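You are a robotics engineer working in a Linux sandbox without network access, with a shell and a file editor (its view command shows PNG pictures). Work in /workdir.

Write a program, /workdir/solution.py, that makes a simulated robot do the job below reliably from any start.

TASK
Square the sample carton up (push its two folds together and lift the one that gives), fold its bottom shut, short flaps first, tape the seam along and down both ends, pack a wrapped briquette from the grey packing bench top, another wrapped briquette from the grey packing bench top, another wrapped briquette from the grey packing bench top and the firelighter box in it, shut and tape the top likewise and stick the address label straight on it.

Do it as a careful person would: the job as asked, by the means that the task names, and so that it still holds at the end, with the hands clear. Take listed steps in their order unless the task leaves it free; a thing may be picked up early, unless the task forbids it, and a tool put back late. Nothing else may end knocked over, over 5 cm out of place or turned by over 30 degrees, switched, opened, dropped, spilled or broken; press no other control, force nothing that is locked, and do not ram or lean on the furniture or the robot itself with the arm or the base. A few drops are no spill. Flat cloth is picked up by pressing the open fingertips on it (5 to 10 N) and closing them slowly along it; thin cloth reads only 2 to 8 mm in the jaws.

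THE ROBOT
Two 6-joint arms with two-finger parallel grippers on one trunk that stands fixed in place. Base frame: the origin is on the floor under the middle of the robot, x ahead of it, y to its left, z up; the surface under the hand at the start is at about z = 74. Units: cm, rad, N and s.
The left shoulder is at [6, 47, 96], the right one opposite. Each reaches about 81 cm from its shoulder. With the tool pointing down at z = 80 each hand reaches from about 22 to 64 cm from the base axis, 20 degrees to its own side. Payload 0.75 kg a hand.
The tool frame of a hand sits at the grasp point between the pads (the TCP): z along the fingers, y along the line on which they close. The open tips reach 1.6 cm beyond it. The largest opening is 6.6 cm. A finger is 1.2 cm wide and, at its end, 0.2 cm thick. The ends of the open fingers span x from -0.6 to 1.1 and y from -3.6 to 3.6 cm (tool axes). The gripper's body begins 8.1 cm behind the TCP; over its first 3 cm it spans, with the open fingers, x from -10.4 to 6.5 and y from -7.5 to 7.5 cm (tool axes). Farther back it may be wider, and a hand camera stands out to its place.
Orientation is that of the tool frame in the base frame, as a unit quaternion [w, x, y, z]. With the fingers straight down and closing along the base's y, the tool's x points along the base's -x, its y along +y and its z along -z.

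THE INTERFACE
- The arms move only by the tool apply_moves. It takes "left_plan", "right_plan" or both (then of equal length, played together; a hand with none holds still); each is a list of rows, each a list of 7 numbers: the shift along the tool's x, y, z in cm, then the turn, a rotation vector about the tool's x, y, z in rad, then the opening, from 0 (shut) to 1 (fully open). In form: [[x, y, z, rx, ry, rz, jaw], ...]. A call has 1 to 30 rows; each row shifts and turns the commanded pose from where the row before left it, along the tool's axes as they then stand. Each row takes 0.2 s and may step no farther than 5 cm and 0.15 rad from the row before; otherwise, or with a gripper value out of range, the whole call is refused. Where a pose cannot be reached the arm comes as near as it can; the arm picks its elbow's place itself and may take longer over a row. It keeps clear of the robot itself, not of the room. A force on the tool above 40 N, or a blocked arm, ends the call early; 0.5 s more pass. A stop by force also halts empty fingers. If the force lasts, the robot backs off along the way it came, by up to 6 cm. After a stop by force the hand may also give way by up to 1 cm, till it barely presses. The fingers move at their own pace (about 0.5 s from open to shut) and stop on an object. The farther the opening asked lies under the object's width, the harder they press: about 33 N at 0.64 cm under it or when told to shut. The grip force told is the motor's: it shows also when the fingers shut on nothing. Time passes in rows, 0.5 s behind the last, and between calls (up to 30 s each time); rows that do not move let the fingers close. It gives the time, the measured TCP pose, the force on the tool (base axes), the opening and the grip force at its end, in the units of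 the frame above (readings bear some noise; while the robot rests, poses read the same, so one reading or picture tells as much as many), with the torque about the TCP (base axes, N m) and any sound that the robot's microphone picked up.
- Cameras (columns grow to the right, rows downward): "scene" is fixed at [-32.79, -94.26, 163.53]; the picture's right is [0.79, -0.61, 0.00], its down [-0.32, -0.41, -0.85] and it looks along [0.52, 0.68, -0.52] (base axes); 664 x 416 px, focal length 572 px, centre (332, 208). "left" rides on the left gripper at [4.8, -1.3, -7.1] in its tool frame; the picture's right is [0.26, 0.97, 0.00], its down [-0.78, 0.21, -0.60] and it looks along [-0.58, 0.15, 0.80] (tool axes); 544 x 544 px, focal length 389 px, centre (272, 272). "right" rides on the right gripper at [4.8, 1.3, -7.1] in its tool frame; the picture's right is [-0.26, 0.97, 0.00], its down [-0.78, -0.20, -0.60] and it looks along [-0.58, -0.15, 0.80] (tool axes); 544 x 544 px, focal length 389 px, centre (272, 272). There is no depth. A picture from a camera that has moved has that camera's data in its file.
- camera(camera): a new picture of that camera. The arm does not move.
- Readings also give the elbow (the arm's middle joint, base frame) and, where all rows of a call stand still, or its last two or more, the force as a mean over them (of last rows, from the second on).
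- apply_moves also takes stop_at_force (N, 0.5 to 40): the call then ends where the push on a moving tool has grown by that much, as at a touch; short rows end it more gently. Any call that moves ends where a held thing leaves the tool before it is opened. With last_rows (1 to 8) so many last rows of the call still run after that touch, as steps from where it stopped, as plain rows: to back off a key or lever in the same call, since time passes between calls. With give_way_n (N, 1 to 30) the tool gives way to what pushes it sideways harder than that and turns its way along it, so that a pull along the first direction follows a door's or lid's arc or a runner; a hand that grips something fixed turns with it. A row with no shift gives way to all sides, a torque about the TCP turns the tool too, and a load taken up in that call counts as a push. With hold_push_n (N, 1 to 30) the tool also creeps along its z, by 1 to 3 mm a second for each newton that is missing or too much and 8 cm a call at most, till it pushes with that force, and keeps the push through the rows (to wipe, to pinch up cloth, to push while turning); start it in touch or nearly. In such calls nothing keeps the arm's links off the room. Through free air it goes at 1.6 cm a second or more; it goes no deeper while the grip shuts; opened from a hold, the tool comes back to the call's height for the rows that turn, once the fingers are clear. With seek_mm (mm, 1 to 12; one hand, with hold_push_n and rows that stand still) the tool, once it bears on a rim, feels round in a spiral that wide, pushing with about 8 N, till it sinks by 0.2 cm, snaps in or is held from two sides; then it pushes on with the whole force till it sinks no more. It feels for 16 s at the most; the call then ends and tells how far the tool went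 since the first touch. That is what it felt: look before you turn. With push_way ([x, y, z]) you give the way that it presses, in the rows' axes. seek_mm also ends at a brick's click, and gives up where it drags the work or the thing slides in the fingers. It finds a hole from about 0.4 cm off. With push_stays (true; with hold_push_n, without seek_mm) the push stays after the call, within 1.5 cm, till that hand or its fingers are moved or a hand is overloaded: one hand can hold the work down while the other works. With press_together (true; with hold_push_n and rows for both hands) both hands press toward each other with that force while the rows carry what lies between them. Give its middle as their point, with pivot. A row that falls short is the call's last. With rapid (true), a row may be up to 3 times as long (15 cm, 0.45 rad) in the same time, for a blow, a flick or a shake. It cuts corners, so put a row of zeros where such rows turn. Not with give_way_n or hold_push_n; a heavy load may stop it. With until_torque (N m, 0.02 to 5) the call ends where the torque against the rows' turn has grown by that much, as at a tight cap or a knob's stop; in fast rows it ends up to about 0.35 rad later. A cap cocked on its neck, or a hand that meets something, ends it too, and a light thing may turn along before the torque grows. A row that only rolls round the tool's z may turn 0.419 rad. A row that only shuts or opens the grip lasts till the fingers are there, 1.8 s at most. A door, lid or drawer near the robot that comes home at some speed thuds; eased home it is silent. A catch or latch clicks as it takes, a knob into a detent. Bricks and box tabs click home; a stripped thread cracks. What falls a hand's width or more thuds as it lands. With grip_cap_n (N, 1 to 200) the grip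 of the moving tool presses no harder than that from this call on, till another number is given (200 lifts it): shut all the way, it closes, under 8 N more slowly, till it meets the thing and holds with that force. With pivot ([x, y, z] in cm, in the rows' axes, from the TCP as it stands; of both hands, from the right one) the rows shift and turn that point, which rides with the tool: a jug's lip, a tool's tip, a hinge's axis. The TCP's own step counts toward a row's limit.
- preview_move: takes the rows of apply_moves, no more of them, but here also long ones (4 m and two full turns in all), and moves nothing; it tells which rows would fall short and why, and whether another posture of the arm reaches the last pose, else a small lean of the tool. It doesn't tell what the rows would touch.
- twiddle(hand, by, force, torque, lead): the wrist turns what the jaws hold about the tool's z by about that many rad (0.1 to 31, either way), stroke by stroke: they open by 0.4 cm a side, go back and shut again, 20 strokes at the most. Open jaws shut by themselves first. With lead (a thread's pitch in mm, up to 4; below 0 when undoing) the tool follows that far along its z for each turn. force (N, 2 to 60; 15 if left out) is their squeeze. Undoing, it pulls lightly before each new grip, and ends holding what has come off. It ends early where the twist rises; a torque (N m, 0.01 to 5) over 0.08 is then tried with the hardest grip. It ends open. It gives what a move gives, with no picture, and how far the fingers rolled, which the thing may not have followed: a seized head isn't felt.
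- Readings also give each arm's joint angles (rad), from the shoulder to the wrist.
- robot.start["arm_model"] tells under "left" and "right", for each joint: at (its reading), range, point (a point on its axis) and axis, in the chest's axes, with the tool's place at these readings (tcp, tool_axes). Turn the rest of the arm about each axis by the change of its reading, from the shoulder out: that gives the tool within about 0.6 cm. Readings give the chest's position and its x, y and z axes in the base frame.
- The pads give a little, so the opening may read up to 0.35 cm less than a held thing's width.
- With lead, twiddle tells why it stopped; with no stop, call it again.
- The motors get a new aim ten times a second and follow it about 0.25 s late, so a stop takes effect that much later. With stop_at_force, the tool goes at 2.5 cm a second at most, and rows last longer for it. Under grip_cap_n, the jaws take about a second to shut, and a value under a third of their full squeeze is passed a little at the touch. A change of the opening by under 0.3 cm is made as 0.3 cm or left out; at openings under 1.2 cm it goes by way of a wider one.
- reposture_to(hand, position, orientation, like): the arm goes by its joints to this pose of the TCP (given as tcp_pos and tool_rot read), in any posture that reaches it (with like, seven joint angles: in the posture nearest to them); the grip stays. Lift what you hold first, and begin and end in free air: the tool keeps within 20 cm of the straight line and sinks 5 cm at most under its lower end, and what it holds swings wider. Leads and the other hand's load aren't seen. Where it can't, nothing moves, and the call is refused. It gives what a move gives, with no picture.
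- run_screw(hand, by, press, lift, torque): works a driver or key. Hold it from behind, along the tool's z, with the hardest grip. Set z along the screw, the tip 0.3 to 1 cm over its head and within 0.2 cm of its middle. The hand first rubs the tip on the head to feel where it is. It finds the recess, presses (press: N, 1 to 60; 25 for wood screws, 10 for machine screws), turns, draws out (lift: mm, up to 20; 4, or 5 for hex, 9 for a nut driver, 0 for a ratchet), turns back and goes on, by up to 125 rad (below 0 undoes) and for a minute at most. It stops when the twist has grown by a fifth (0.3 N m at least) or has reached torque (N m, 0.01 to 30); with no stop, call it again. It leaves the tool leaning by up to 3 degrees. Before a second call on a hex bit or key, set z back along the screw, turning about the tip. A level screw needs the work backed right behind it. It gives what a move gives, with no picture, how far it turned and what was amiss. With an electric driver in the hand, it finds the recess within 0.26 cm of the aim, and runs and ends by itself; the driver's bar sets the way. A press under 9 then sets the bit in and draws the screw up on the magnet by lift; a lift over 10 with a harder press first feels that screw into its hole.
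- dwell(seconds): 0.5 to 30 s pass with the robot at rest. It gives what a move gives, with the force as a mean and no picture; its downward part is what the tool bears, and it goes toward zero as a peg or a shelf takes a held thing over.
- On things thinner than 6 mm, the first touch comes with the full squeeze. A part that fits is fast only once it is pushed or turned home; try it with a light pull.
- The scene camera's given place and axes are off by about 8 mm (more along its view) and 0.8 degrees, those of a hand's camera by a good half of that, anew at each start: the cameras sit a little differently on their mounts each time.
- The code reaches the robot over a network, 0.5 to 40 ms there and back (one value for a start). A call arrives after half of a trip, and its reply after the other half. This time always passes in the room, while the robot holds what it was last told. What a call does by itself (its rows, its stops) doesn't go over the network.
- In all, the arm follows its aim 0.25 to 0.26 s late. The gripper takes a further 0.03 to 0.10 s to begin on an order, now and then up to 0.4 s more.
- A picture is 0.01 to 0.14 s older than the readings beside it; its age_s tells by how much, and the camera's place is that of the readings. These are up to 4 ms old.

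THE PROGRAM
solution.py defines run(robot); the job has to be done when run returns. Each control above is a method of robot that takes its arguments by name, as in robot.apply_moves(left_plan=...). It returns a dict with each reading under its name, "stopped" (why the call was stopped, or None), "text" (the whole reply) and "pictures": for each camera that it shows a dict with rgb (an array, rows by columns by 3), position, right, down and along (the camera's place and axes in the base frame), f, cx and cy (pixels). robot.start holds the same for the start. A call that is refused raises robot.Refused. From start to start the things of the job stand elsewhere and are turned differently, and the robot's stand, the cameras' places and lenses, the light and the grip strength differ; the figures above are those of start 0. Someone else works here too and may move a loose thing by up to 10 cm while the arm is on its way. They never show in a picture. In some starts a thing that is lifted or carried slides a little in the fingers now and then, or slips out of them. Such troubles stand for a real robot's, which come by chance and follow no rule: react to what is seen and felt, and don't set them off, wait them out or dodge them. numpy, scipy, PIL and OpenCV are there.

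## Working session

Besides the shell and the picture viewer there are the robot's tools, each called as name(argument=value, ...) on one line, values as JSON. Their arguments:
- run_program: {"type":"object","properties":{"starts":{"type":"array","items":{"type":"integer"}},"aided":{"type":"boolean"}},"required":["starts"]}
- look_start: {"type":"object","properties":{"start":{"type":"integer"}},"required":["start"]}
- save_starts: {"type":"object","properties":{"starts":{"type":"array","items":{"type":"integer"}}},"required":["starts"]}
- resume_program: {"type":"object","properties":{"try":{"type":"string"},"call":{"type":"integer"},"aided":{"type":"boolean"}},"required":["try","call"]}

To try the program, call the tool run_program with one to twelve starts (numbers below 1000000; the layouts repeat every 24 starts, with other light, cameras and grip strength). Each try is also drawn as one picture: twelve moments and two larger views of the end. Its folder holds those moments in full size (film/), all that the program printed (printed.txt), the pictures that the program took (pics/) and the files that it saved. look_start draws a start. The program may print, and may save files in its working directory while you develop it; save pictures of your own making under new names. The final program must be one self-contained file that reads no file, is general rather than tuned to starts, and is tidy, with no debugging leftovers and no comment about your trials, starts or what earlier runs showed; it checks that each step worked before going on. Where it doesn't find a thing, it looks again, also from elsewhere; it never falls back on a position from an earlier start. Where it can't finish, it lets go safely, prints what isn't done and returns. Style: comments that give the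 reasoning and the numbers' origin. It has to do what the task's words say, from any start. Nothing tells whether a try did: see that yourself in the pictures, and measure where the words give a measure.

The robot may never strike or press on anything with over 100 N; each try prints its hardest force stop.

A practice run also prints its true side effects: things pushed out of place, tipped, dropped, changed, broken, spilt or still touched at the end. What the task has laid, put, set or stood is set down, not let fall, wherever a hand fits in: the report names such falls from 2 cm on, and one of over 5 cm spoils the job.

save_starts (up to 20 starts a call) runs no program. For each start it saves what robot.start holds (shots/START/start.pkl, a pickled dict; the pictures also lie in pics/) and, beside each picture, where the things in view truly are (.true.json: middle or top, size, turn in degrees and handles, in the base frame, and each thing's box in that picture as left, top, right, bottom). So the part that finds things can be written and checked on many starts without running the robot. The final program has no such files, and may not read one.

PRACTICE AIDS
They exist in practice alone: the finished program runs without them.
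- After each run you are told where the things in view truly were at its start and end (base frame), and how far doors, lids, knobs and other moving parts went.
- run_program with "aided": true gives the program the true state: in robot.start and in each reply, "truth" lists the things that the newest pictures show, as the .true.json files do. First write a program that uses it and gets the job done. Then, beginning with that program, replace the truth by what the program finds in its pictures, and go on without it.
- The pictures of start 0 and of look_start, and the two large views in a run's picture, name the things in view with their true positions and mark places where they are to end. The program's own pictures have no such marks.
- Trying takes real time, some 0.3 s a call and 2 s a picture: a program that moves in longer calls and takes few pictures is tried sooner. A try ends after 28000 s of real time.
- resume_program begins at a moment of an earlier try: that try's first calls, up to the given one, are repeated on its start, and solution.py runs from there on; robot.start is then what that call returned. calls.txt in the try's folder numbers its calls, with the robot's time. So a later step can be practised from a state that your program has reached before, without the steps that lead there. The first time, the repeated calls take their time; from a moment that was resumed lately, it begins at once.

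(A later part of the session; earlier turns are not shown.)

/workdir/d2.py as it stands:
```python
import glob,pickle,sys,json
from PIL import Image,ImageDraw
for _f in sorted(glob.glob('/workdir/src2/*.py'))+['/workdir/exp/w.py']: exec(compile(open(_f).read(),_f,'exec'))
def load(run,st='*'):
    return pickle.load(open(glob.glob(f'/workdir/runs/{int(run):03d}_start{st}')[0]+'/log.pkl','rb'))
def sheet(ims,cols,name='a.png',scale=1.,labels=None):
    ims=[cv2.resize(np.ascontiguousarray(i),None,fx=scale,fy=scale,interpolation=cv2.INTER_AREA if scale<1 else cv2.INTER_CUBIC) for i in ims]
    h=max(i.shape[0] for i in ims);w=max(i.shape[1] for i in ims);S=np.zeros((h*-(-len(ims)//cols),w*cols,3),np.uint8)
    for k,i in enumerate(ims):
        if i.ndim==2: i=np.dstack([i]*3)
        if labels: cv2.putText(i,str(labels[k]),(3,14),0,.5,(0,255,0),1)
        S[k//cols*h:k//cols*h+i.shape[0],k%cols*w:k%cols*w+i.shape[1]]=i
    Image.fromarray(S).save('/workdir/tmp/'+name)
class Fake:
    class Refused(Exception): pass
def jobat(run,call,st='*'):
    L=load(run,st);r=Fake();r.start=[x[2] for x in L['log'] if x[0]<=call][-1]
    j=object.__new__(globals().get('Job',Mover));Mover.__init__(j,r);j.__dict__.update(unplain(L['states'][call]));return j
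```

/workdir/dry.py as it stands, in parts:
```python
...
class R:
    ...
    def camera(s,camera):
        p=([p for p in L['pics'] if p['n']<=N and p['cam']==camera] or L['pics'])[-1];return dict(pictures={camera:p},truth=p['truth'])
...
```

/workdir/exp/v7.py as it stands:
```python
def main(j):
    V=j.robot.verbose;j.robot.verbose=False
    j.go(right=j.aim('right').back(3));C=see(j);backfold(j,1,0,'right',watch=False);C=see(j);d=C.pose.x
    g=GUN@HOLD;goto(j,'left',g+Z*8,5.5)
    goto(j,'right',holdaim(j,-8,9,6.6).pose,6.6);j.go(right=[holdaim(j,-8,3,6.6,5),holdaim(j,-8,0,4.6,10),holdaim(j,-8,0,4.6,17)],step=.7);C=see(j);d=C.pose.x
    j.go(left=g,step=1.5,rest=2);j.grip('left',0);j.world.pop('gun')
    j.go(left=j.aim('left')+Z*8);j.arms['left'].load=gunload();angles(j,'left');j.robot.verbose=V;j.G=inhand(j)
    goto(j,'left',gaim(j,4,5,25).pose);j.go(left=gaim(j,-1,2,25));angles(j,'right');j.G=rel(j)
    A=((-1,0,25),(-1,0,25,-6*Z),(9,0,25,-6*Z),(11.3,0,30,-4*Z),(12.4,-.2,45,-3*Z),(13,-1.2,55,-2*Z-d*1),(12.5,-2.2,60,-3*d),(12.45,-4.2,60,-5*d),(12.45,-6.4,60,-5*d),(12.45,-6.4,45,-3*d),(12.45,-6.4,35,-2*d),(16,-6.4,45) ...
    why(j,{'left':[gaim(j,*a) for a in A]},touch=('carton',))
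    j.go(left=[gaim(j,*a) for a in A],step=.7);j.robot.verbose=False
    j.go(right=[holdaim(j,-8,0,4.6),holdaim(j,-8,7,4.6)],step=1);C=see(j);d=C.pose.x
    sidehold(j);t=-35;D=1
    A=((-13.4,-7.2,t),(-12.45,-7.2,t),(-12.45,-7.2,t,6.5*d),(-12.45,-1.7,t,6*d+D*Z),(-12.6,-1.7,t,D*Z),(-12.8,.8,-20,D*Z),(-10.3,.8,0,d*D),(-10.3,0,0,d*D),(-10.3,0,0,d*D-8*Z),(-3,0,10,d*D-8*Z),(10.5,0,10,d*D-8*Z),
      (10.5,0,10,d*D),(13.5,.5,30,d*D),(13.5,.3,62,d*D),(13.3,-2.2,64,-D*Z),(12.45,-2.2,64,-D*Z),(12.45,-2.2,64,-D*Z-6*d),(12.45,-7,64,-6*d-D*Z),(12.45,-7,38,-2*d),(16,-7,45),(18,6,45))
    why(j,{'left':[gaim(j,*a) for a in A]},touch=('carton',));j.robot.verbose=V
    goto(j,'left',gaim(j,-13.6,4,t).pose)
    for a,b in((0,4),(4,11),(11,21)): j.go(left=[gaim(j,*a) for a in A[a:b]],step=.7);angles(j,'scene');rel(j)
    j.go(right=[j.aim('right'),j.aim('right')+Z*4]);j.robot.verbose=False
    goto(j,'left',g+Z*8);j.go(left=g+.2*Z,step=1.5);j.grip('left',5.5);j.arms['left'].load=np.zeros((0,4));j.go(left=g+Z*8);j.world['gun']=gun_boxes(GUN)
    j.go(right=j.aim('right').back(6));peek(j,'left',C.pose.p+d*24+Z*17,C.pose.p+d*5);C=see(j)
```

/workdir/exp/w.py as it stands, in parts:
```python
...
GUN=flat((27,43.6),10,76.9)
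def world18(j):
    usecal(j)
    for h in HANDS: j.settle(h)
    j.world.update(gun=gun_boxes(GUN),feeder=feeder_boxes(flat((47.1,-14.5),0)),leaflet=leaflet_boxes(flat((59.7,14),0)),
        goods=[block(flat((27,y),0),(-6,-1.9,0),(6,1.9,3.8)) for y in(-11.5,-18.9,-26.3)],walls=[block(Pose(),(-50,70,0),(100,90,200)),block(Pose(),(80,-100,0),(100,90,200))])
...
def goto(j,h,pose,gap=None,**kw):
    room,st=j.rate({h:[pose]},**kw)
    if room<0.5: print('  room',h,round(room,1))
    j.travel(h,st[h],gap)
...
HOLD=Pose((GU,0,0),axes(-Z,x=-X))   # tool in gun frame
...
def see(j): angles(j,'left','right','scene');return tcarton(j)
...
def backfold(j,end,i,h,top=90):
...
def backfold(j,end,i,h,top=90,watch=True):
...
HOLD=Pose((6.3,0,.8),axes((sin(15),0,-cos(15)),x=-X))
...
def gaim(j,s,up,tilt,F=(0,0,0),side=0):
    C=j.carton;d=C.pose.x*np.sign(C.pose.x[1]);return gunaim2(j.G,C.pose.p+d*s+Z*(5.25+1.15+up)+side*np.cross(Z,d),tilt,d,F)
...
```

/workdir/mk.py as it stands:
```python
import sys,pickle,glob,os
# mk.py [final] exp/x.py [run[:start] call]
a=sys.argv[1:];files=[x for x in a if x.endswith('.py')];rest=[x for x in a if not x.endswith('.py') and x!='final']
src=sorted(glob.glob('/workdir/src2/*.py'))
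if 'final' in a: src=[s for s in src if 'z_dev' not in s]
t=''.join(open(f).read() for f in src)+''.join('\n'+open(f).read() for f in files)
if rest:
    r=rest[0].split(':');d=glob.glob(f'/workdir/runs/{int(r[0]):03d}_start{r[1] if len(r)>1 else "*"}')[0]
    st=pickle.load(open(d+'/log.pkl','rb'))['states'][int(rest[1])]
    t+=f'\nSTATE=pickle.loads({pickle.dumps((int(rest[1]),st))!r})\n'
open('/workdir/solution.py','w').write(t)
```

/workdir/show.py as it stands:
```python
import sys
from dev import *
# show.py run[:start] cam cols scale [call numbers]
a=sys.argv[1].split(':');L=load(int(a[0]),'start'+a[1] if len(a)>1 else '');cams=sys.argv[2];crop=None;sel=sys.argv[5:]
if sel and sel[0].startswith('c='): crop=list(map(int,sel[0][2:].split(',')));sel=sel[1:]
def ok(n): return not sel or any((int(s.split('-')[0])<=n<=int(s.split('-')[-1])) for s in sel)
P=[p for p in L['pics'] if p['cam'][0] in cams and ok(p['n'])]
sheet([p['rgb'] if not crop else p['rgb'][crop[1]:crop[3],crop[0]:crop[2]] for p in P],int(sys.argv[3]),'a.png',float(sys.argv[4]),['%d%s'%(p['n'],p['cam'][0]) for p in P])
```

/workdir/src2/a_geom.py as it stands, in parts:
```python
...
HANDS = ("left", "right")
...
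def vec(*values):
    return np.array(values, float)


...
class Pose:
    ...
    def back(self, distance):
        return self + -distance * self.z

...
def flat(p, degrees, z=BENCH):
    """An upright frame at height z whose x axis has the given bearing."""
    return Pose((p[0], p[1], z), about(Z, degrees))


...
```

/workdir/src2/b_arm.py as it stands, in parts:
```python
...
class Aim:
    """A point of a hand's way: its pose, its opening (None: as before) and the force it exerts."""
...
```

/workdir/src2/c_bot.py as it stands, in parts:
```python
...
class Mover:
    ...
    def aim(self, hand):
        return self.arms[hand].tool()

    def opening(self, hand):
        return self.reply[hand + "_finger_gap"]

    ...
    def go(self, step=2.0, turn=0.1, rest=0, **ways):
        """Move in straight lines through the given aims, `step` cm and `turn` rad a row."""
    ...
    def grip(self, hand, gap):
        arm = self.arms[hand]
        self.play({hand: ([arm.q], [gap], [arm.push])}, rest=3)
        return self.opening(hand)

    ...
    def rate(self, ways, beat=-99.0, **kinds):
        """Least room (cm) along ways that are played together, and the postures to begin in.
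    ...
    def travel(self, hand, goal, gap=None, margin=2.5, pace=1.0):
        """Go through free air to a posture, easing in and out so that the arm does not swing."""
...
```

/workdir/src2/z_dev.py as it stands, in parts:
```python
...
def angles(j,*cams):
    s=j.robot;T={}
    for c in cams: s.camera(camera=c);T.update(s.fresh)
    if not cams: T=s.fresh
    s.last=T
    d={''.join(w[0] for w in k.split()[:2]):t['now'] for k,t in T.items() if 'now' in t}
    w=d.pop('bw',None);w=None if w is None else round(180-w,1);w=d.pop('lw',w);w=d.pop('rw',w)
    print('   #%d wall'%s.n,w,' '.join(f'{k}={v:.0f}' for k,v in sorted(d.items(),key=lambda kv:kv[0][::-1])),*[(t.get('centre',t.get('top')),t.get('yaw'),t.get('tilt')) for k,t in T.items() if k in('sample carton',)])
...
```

resume_program(try="runs/055_start18", call=522, aided=true)

```text
start 18: the program crashed; ended at 1193 s after 31 calls; force stops 0; side effects: order carton back top is still touched; picture: runs/056_start18/film.png
truly, at the start (base frame, cm): wrapped briquette middle [27.0, -18.9, 75.9], turned 2.0 degrees; sample carton inside top [30.0, 21.5, 81.8], turned -90.0 degrees; wrapped briquette middle [27.0, -26.3, 75.9], turned 4.0 degrees; wrapped briquette middle [27.0, -11.5, 75.9], turned 0.0 degrees; firelighter box middle [46.0, -27.4, 75.5], turned 174.0 degrees; address label middle [44.5, -14.5, 81.5], turned -90.0 degrees; sample carton left wall middle [34.5, 25.0, 74.8], turned to 2.0 degrees (shut 90.0, open 0.0); sample carton left top flap middle [43.0, 25.0, 74.8], turned to 0.0 degrees (shut 90.0, open 0.0); sample carton front top flap middle [43.4, 21.5, 74.2], turned to 0.0 degrees (shut 90.0, open 0.0); sample carton back wall middle [34.5, 6.5, 75.1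], turned to 178.0 degrees (shut 90.0, open 0.0); sample carton back top flap middle [43.4, 6.5, 75.1], turned to 0.0 degrees (shut 90.0, open 0.0); sample carton left bottom flap middle [26.0, 25.0, 74.8], turned to 0.0 degrees (shut 90.0, open 0.0); sample carton front bottom flap middle [25.6, 21.5, 74.2], turned to 0.0 degrees (shut 90.0, open 0.0); sample carton right wall middle [34.5, 3.0, 74.4], turned to 2.0 degrees (shut 90.0, open 0.0); sample carton back bottom flap middle [25.6, 6.5, 75.1], turned to 0.0 degrees (shut 90.0, open 0.0); label feeder middle [47.1, -14.5, 77.7], turned -90.0 degrees
truly, at the end (base frame, cm): sample carton middle [43.5, 11.1, 79.3], turned -125.0 degrees; address label middle [44.5, -14.5, 81.5], turned -90.0 degrees; sample carton right top flap middle [33.0, 9.4, 84.1], turned to 87.6 degrees (shut 90.0, open 0.0); sample carton back top flap middle [33.5, 18.0, 86.4], turned to 57.4 degrees (shut 90.0, open 0.0); sample carton right wall middle [30.9, 6.2, 79.2], turned to 89.8 degrees (shut 90.0, open 0.0); red tape gun middle [35.1, 43.3, 76.9], turned 20.0 degrees; sample carton back wall middle [30.9, 19.8, 79.2], turned to 90.2 degrees (shut 90.0, open 0.0); sample carton front top flap middle [41.9, 12.2, 87.6], turned to 30.4 degrees (shut 90.0, open 0.0); sample carton left top flap middle [41.4, 21.5, 84.1], turned to 87.5 degrees (shut 90.0, open 0.0); sample carton left wall middle [43.6, 24.6, 79.2], turned to 89.8 degrees (shut 90.0, open 0.0); label feeder middle [47.1, -14.5, 77.7], turned -90.0 degrees; carton leaflet middle [69.4, 14.0, 87.3], turned -90.0 degrees
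truly, parts that move: sample carton left wall turns from 90 (shut) to 0 (open) degrees: 2 at the start, 2 to 89.8 on the way, 89.8 at the end; sample carton left top flap turns from 90 (shut) to 0 (open) degrees: 0 at the start, 0 to 134.8 on the way, 87.5 at the end; sample carton front top flap turns from 90 (shut) to 0 (open) degrees: 0 at the start, -6.9 to 70.9 on the way, 30.4 at the end; sample carton back wall turns from 90 (shut) to 0 (open) degrees: 178 at the start, 90.1 to 178 on the way, 90.2 at the end; sample carton back top flap turns from 90 (shut) to 0 (open) degrees: 0 at the start, -9.2 to 88 on the way, 57.4 at the end; sample carton left bottom flap turns from 90 (shut) to 0 (open) degrees: 0 at the start, 0 to 89.7 on the way, 89.7 at the end; sample carton front bottom flap turns from 90 (shut) to 0 (open) degrees: 0 at the start, 0 to 90 on the way, 90 at the end; sample carton right wall turns from 90 (shut) to 0 (open) degrees: 2 at the start, 2 to 89.8 on the way, 89.8 at the end
   #526 wall 89.8 bb=90 fb=90 lb=90 bt=51 ft=-7 lt=87 rt=87 ([42.2, 15.4, 79.2], -126.0, 90)
   carton [35.96 19.83 79.23] x 54.4 z [ 0. -0.  1.] 89.8 [90. 90. 90. 90.] [-7. 87. 51. 87.]
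(-35, 0)
(0, 35, 0)
left n=18 joint2 row0 8.4;
right n=18 joint2 row12 1.7;
apart [9, 19, 17] 0.6
   #542 wall 89.8 bb=90 fb=90 lb=90 bt=51 ft=43 lt=87 rt=87 ([42.5, 14.7, 79.2], -126.0, 90)
   carton [36.29 19.26 79.24] x 53.7 z [ 0. -0.  1.] 89.8 [90. 90. 90. 90.] [43. 87. 51. 87.]
   #548 wall 89.8 fb=90 lb=90 bt=58 ft=30 lt=88 rt=88 ([43.5, 11.1, 79.3], -125.0, 90)
   carton [37.19 15.41 79.23] x 55.4 z [-0.  0.  1.] 89.8 [90. 90. 90. 90.] [30. 88. 58. 88.]
   #552 wall 89.8 bt=58 ft=30 lt=88 rt=88 ([43.5, 11.1, 79.3], -125.0, 90)
   inhand rot [ 0.3  1.  -2.8] roller [15.07  4.09  9.3 ] world [48.73 43.5  77.18]
#553 l [ 32.6  25.4 110.3] d [  0.2  19.4 -24.6] r154.2 F [-0. -1. -0.] g 0.0 stopped in row 1 (left hand): the held thing left the tool; the commanded pose is now the  
Traceback (most recent call last):
  File "solution.py", line 655, in run
    main(j)
    ~~~~^^^
  File "solution.py", line 912, in main
    goto(j,'left',gaim(j,4,5,25).pose);j.go(left=gaim(j,-1,2,25));angles(j,'right');j.G=rel(j)
    ~~~~^^^^^^^^^^^^^^^^^^^^^^^^^^^^^^
  File "solution.py", line 695, in goto
    j.travel(h,st[h],gap)
    ~~~~~~~~^^^^^^^^^^^^^
  File "solution.py", line 527, in travel
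    self.play({hand: (rows, [gap] * len(rows), np.zeros((len(rows), 6)))})
    ~~~~~~~~~^^^^^^^^^^^^^^^^^^^^^^^^^^^^^^^^^^^^^^^^^^^^^^^^^^^^^^^^^^^^^
  File "solution.py", line 376, in play
    raise Trouble(self.reply["stopped"])
<run_path>.Trouble: stopped in row 1 (left hand): the held thing left the tool; the commanded pose is now the measured one
```

```bash
cd /workdir && cat > tmp/q.py <<'E'
from d2 import *
L=load(56)
for n,name,r in L['log']:
    if n>542: print(n,r['t'],*[(r[h+'_tcp_pos'],r[h+'_ft_force'],r[h+'_finger_gap'],r[h+'_wrist_torque']) for h in HANDS])
print(L['log'][-1][2]['stopped'])
E
./py tmp/q.py; ./py show.py 56 lrs 3 0.7 540-553
```

```text
543 1180.0 ([32.57, 44.73, 85.92], [1.0, -0.3, 0.9], 5.52, [-0.04, -0.11, 0.01]) ([35.63, 14.39, 91.5], [-2.3, 0.0, 2.0], 0.0, [0.1, -0.02, 0.01])
544 1183.2 ([32.49, 44.81, 85.85], [-0.2, -0.3, 1.6], 5.52, [-0.04, -0.05, 0.03]) ([31.14, 12.54, 94.91], [2.6, 6.7, -1.6], 6.6, [-0.05, 0.03, -0.08])
545 1187.1 ([32.42, 44.82, 85.79], [-0.4, -0.1, 0.3], 5.52, [-0.01, -0.06, 0.01]) ([30.81, 12.69, 87.07], [-2.7, -5.4, 22.7], 4.84, [0.44, 0.57, 0.23])
549 1189.2 ([32.61, 44.85, 78.05], [1.3, 0.6, 2.3], 5.52, [0.05, 0.14, -0.01]) ([30.81, 12.7, 87.07], [-3.2, -6.2, 23.1], 4.84, [0.46, 0.58, 0.21])
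550 1190.8 ([32.65, 44.87, 78.01], [-0.2, 0.9, 4.9], 2.16, [0.04, -0.27, -0.06]) ([30.82, 12.7, 87.06], [-2.4, -5.5, 22.5], 4.84, [0.46, 0.51, 0.2])
551 1192.1 ([32.66, 44.85, 85.82], [0.7, 0.2, -2.6], 1.52, [-0.01, -0.08, -0.02]) ([30.81, 12.71, 87.06], [-2.7, -6.5, 23.7], 4.84, [0.48, 0.56, 0.21])
553 1193.0 ([32.68, 44.87, 85.87], [-0.3, -1.2, -0.2], 0.0, [0.0, -0.02, 0.02]) ([30.87, 12.73, 87.15], [-1.3, -3.5, 4.8], 4.76, [0.18, 0.15, 0.08])
stopped in row 1 (left hand): the held thing left the tool; the commanded pose is now the measured one
```

View /workdir/tmp/a.png

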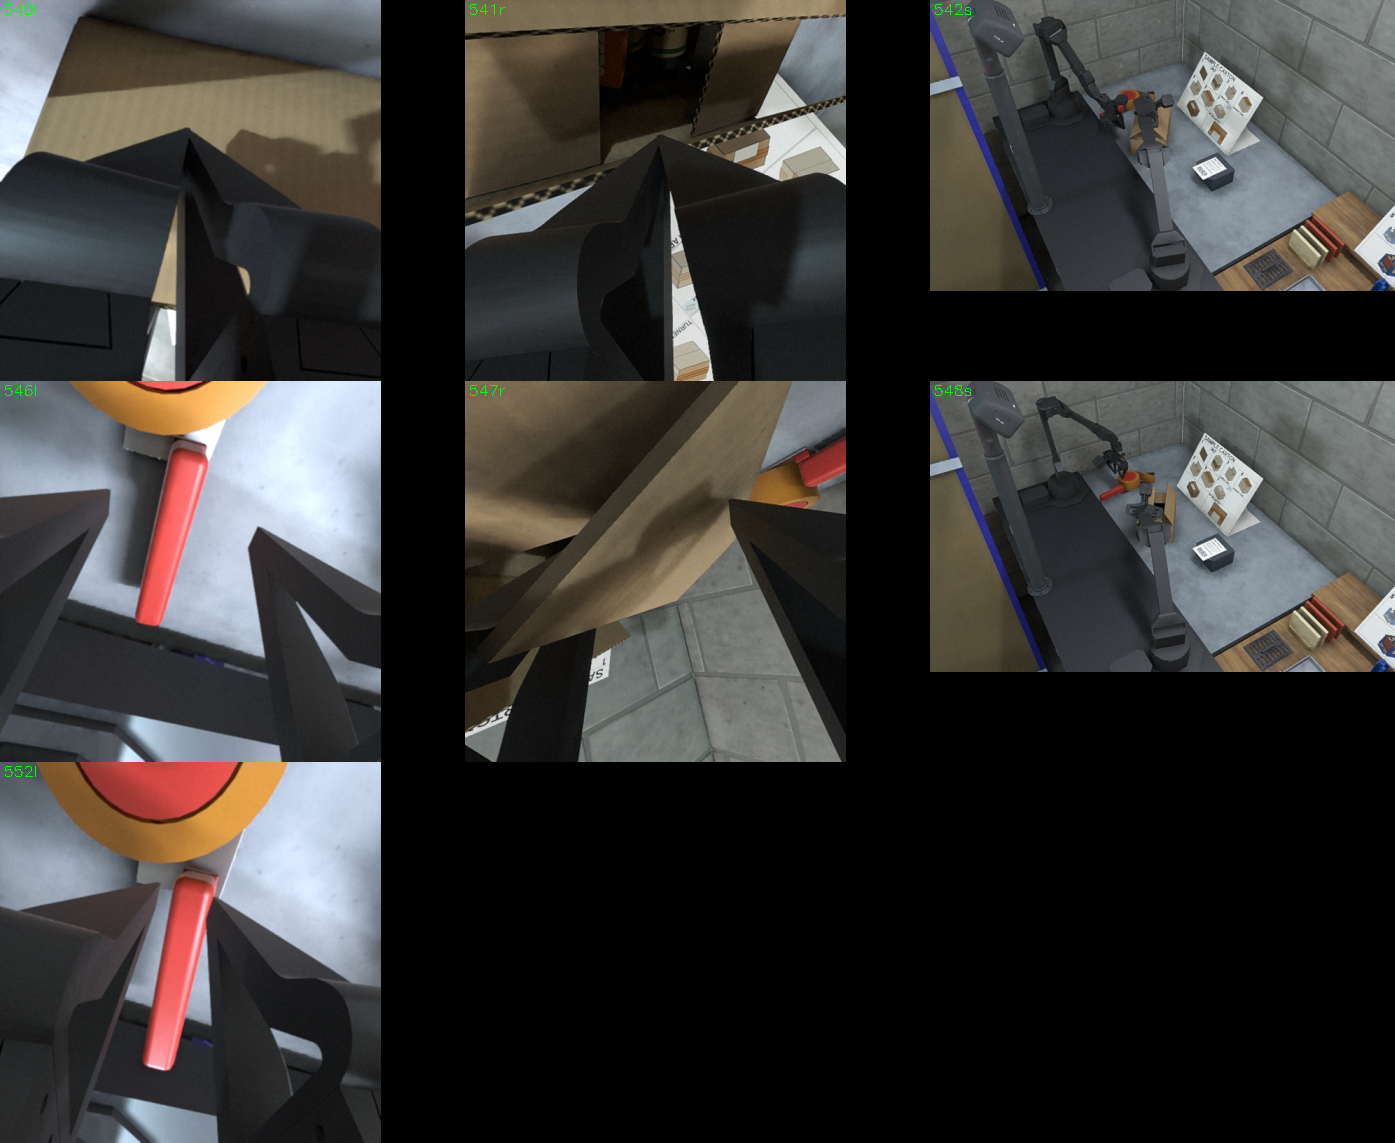

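```bash
cd /workdir && python3 - <<'E'
s=open('exp/v7.py').read()
s=s.replace("j.go(right=j.aim('right').back(3));C=see(j);backfold(j,1,0,'right',watch=False);C=see(j)","j.go(right=j.aim('right')+Z*5);C=see(j)")
s=s.replace("""    j.go(left=g,step=1.5,rest=2);j.grip('left',0);j.world.pop('gun')
    j.go(left=j.aim('left')+Z*8);""","""    j.world.pop('gun');j.robot.verbose=V
    for k in range(3):
        angles(j,'left');t=j.robot.truth['red tape gun'];print(t);g1=flat(t['handles'][0],t['yaw'],76.9)@HOLD
        try:
            j.go(left=[Aim(g1+Z*6,5.5),g1],step=1.5,rest=2);j.grip('left',0)
            for up in(2,4,6,8,8): j.go(left=g1+Z*up)
            break
        except Trouble as e: print(e)
    """)
s=s.replace("goto(j,'left',gaim(j,4,5,25).pose)","j.travel('left',j.rate({'left':[gaim(j,4,5,25),gaim(j,-1,0,25),gaim(j,13,0,60),gaim(j,13,-7,60)]})[1]['left'])")
s=s.replace("goto(j,'left',gaim(j,-13.6,4,t).pose)","j.travel('left',j.rate({'left':[gaim(j,-13.6,4,t)]+[gaim(j,*a) for a in A]})[1]['left'])")
open('exp/v7.py','w').write(s)
E
./go exp/v7.py 56 542 | grep -v "^#" | tail -8
```

```text
(-4, 60, 50, -45)
right n=8 joint2 row0 0.9; lane row0 s18 1.2;
left n=63 joint4 row49 9.3; robot row0 s40 -0.7;
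   roller s -11.8 side -0.0 up -1.0 tilt -38
   roller s 10.6 side 0.0 up 0.0 tilt 10
   roller s 17.9 side -0.0 up 6.1 tilt 46
   carton [36.29 19.26 79.24] x 53.7 z [ 0. -0.  1.] 89.8 [90. 90. 90. 90.] [43. 87. 51. 87.]
dry ok 599
```

resume_program(try="runs/056_start18", call=542, aided=true)

```text
start 18: the program crashed; ended at 1198 s after 20 calls; force stops 0; side effects: order carton back top is still touched; picture: runs/057_start18/film.png
truly, at the start (base frame, cm): wrapped briquette middle [27.0, -18.9, 75.9], turned 2.0 degrees; sample carton inside top [30.0, 21.5, 81.8], turned -90.0 degrees; wrapped briquette middle [27.0, -26.3, 75.9], turned 4.0 degrees; wrapped briquette middle [27.0, -11.5, 75.9], turned 0.0 degrees; firelighter box middle [46.0, -27.4, 75.5], turned 174.0 degrees; address label middle [44.5, -14.5, 81.5], turned -90.0 degrees; sample carton left wall middle [34.5, 25.0, 74.8], turned to 2.0 degrees (shut 90.0, open 0.0); sample carton left top flap middle [43.0, 25.0, 74.8], turned to 0.0 degrees (shut 90.0, open 0.0); sample carton front top flap middle [43.4, 21.5, 74.2], turned to 0.0 degrees (shut 90.0, open 0.0); sample carton back wall middle [34.5, 6.5, 75.1], turned to 178.0 degrees (shut 90.0, open 0.0); sample carton back top flap middle [43.4, 6.5, 75.1], turned to 0.0 degrees (shut 90.0, open 0.0); sample carton left bottom flap middle [26.0, 25.0, 74.8], turned to 0.0 degrees (shut 90.0, open 0.0); sample carton front bottom flap middle [25.6, 21.5, 74.2], turned to 0.0 degrees (shut 90.0, open 0.0); sample carton right wall middle [34.5, 3.0, 74.4], turned to 2.0 degrees (shut 90.0, open 0.0); sample carton back bottom flap middle [25.6, 6.5, 75.1], turned to 0.0 degrees (shut 90.0, open 0.0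); label feeder middle [47.1, -14.5, 77.7], turned -90.0 degrees
truly, at the end (base frame, cm): sample carton middle [42.8, 14.6, 79.2], turned -125.0 degrees; address label middle [44.5, -14.5, 81.5], turned -90.0 degrees; sample carton right top flap middle [32.3, 12.9, 83.9], turned to 89.7 degrees (shut 90.0, open 0.0); sample carton right wall middle [30.1, 9.7, 79.2], turned to 89.8 degrees (shut 90.0, open 0.0); sample carton back top flap middle [33.3, 21.1, 84.3], turned to 90.0 degrees (shut 90.0, open 0.0); sample carton front top flap middle [41.2, 15.7, 87.6], turned to 30.1 degrees (shut 90.0, open 0.0); red tape gun middle [35.7, 38.9, 76.9], turned 32.0 degrees; sample carton back wall middle [30.1, 23.3, 79.2], turned to 90.2 degrees (shut 90.0, open 0.0); sample carton left top flap middle [40.6, 25.0, 83.9], turned to 89.7 degrees (shut 90.0, open 0.0); sample carton left wall middle [42.8, 28.1, 79.2], turned to 89.8 degrees (shut 90.0, open 0.0); label feeder middle [47.1, -14.5, 77.7], turned -90.0 degrees; carton leaflet middle [69.4, 14.0, 87.3], turned -90.0 degrees
truly, parts that move: sample carton left wall turns from 90 (shut) to 0 (open) degrees: 2 at the start, 2 to 89.8 on the way, 89.8 at the end; sample carton left top flap turns from 90 (shut) to 0 (open) degrees: 0 at the start, 0 to 90 on the way, 89.7 at the end; sample carton front top flap turns from 90 (shut) to 0 (open) degrees: 0 at the start, -6.9 to 70.9 on the way, 30.1 at the end; sample carton back wall turns from 90 (shut) to 0 (open) degrees: 178 at the start, 90.2 to 178 on the way, 90.2 at the end; sample carton back top flap turns from 90 (shut) to 0 (open) degrees: 0 at the start, 0 to 90.3 on the way, 90 at the end; sample carton left bottom flap turns from 90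 (shut) to 0 (open) degrees: 0 at the start, 0 to 89.7 on the way, 89.7 at the end; sample carton front bottom flap turns from 90 (shut) to 0 (open) degrees: 0 at the start, 0 to 90 on the way, 90 at the end; sample carton right wall turns from 90 (shut) to 0 (open) degrees: 2 at the start, 2 to 89.8 on the way, 89.8 at the end
   #546 wall 89.8 bb=90 fb=90 lb=90 bt=51 ft=31 lt=87 rt=87 ([42.5, 14.7, 79.2], -126.0, 90)
   carton [36.29 19.26 79.23] x 53.7 z [-0. -0.  1.] 89.8 [90. 90. 90. 90.] [31. 87. 51. 87.]
   #552 wall 89.8 fb=90 lb=90 bt=90 ft=31 lt=90 rt=90 ([42.8, 14.6, 79.2], -125.0, 90)
   carton [36.47 18.92 79.22] x 55.4 z [-0.  0.  1.] 89.8 [90. 90. 90. 90.] [31. 90. 90. 90.]
   #553 wall 89.8 bt=90 ft=31 lt=90 rt=90 ([42.8, 14.6, 79.2], -125.0, 90)
{'name': 'red tape gun', 'centre': [36.1, 47.1, 76.9], 'size': [30.7, 12.5, 5.8], 'yaw': 9.0, 'tilt': 0, 'foot_top_z': [74.0, 79.8], 'handles': [[27.2, 43.8, 76.9]]}
#554 l [33.1 44.7 77.9] d [-0.3  0.1 -0.2] r0.4 F [ 0. -0.  2.] g 5.52  
#555 l [33.1 44.7 77.9] d [-0.2  0.1 -0.2] r0.3 F [ 1. -0.  6.] g 2.16  
#556 l [33.1 44.7 79.9] d [-0.4  0.1 -0.5] r0.8 F [-0. -0. -8.] g 2.16  
#557 l [33.1 44.7 81.9] d [-0.5  0.1 -0.5] r1.0 F [ 0. -0. -8.] g 2.16  
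#558 l [33.1 44.7 83.9] d [-0.5  0.1 -0.5] r1.1 F [ 0. -1. -7.] g 2.16  
#559 l [33.1 44.7 85.9] d [-0.5  0.2 -0.5] r1.1 F [ 0.  0. -7.] g 2.16  
#560 l [33.1 44.7 85.9] d [-0.4  0.2 -0.4] r1.0 F [ 0. -0. -8.] g 2.16  
   #561 wall 89.8 bt=90 ft=30 lt=90 rt=90 ([42.8, 14.6, 79.2], -125.0, 90)
   inhand rot [ 0.1  0.4 -0.4] roller [17.22  3.55  1.65] world [50.29 44.15 84.48]
#562 l [ 43.7  30.1 109.8] d [ -5.9  13.1 -20.8] r134.2 F [-1.  1.  0.] g 0.0 stopped in row 5 (left hand): the held thing left the tool; the commanded pose is now the  
Traceback (most recent call last):
  File "solution.py", line 655, in run
    main(j)
    ~~~~^^^
  File "solution.py", line 919, in main
    j.travel('left',j.rate({'left':[gaim(j,4,5,25),gaim(j,-1,0,25),gaim(j,13,0,60),gaim(j,13,-7,60)]})[1]['left']);j.go(left=gaim(j,-1,2,25));angles(j,'right');j.G=rel(j)
    ~~~~~~~~^^^^^^^^^^^^^^^^^^^^^^^^^^^^^^^^^^^^^^^^^^^^^^^^^^^^^^^^^^^^^^^^^^^^^^^^^^^^^^^^^^^^^^^^^^^^^^^^^^^^^^
  File "solution.py", line 527, in travel
    self.play({hand: (rows, [gap] * len(rows), np.zeros((len(rows), 6)))})
    ~~~~~~~~~^^^^^^^^^^^^^^^^^^^^^^^^^^^^^^^^^^^^^^^^^^^^^^^^^^^^^^^^^^^^^
  File "solution.py", line 376, in play
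    raise Trouble(self.reply["stopped"])
<run_path>.Trouble: stopped in row 5 (left hand): the held thing left the tool; the commanded pose is now the measured one
```

```bash
cd /workdir && cat > exp/v8.py <<'E'
def main(j):
    world18(j);j.world.pop('gun');goto(j,'left',GUN@HOLD+Z*8,5.5);j.robot.verbose=False
    def gun():
        j.robot.camera(camera='left');return j.robot.truth['red tape gun']
    for du,dz in((-.4,0),(-1,0),(-1.6,0),(-1.6,-1),(-2.5,-1),(-1,-1)):
        t=gun();g1=flat(t['handles'][0],t['yaw'],76.9)@(HOLD+vec(du+.3,0,dz));o=[]
        try:
            j.go(left=[Aim(g1+Z*6,5.5),g1],step=1.5,rest=2);j.grip('left',0)
            for P in(g1+Z*8,g1+Z*14,g1+Z*8,g1+Z*3):
                j.go(left=P,step=3);t=gun();o.append((round(np.degrees(np.arcsin((t['handles'][0][2]-t['centre'][2])/9.34))),j.opening('left')))
                if o[-1][0]>12: break
            j.go(left=g1+Z*.2,step=1);j.grip('left',5.5);j.go(left=g1+Z*7)
        except Trouble as e: print(e);j.grip('left',5.5)
        print(du,dz,o,j.reply['left_gripper_force'])
E
python3 mk.py exp/w.py exp/v8.py
```

```text
(no output)
```

run_program(starts=[18], aided=true)

```text
start 18: the program ran to its end; ended at 73 s after 75 calls; force stops 0; side effects: none; picture: runs/058_start18/film.png
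truly, at the start (base frame, cm): wrapped briquette middle [27.0, -18.9, 75.9], turned 2.0 degrees; sample carton inside top [30.0, 21.5, 81.8], turned -90.0 degrees; wrapped briquette middle [27.0, -26.3, 75.9], turned 4.0 degrees; wrapped briquette middle [27.0, -11.5, 75.9], turned 0.0 degrees; firelighter box middle [46.0, -27.4, 75.5], turned 174.0 degrees; address label middle [44.5, -14.5, 81.5], turned -90.0 degrees; sample carton left wall middle [34.5, 25.0, 74.8], turned to 2.0 degrees (shut 90.0, open 0.0); sample carton left top flap middle [43.0, 25.0, 74.8], turned to 0.0 degrees (shut 90.0, open 0.0); sample carton front top flap middle [43.4, 21.5, 74.2], turned to 0.0 degrees (shut 90.0, open 0.0); sample carton back wall middle [34.5, 6.5, 75.1], turned to 178.0 degrees (shut 90.0, open 0.0); sample carton back top flap middle [43.4, 6.5, 75.1], turned to 0.0 degrees (shut 90.0, open 0.0); sample carton left bottom flap middle [26.0, 25.0, 74.8], turned to 0.0 degrees (shut 90.0, open 0.0); sample carton front bottom flap middle [25.6, 21.5, 74.2], turned to 0.0 degrees (shut 90.0, open 0.0); sample carton right wall middle [34.5, 3.0, 74.4], turned to 2.0 degrees (shut 90.0, open 0.0); sample carton back bottom flap middle [25.6, 6.5, 75.1], turned to 0.0 degrees (shut 90.0, open 0.0); label feeder middle [47.1, -14.5, 77.7], turned -90.0 degrees
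truly, at the end (base frame, cm): sample carton middle [34.5, 21.5, 74.2], turned -90.0 degrees; wrapped briquette middle [27.0, -18.9, 75.9], turned 2.0 degrees; sample carton inside top [30.0, 21.5, 81.8], turned -90.0 degrees; wrapped briquette middle [27.0, -26.3, 75.9], turned 4.0 degrees; wrapped briquette middle [27.0, -11.5, 75.9], turned 0.0 degrees; firelighter box middle [46.0, -27.4, 75.5], turned 174.0 degrees; address label middle [44.5, -14.5, 81.5], turned -90.0 degrees; red tape gun middle [35.3, 47.7, 76.9], turned 10.0 degrees; sample carton left wall middle [34.5, 25.0, 74.8], turned to 2.0 degrees (shut 90.0, open 0.0); sample carton left bottom flap middle [26.0, 25.0, 74.8], turned to 0.0 degrees (shut 90.0, open 0.0); sample carton left top flap middle [43.0, 25.0, 74.8], turned to 0.0 degrees (shut 90.0, open 0.0); sample carton front bottom flap middle [25.6, 21.5, 74.2], turned to 0.0 degrees (shut 90.0, open 0.0); label feeder middle [47.1, -14.5, 77.7], turned -90.0 degrees; sample carton right wall middle [34.5, 3.0, 74.4], turned to 2.0 degrees (shut 90.0, open 0.0); sample carton back wall middle [34.5, 6.5, 75.1], turned to 178.0 degrees (shut 90.0, open 0.0); sample carton right top flap middle [43.0, 3.0, 74.4], turned to -0.0 degrees (shut 90.0, open 0.0)
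truly, parts that move: sample carton left wall turns from 90 (shut) to 0 (open) degrees: 2 at the start, 2 to 2 on the way, 2 at the end; sample carton left top flap turns from 90 (shut) to 0 (open) degrees: 0 at the start, 0 to 0 on the way, 0 at the end; sample carton front top flap turns from 90 (shut) to 0 (open) degrees: 0 at the start, 0 to 0 on the way, 0 at the end; sample carton back wall turns from 90 (shut) to 0 (open) degrees: 178 at the start, 178 to 178 on the way, 178 at the end; sample carton back top flap turns from 90 (shut) to 0 (open) degrees: 0 at the start, 0 to 0 on the way, 0 at the end; sample carton left bottom flap turns from 90 (shut) to 0 (open) degrees: 0 at the start, 0 to 0 on the way, 0 at the end; sample carton front bottom flap turns from 90 (shut) to 0 (open) degrees: 0 at the start, 0 to 0 on the way, 0 at the end; sample carton right wall turns from 90 (shut) to 0 (open) degrees: 2 at the start, 2 to 2 on the way, 2 at the end
#3 l [32.9 44.6 85.9] d [ 0. -0. -0.] r0.3 F [ 3. -1. -2.] g 5.52  
-0.4 0 [(1, 2.16), (0, 2.16), (1, 2.16), (0, 2.16)] 0.2
-1 0 [(1, 2.16), (1, 2.16), (1, 2.16), (1, 2.16)] 0.1
-1.6 0 [(4, 2.16), (4, 2.16), (4, 2.16), (3, 2.16)] 0.1
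-1.6 -1 [(17, 2.16)] 0.1
-2.5 -1 [(18, 2.16)] 0.0
-1 -1 [(1, 2.16), (2, 2.16), (1, 2.16), (1, 2.16)] 0.0
```

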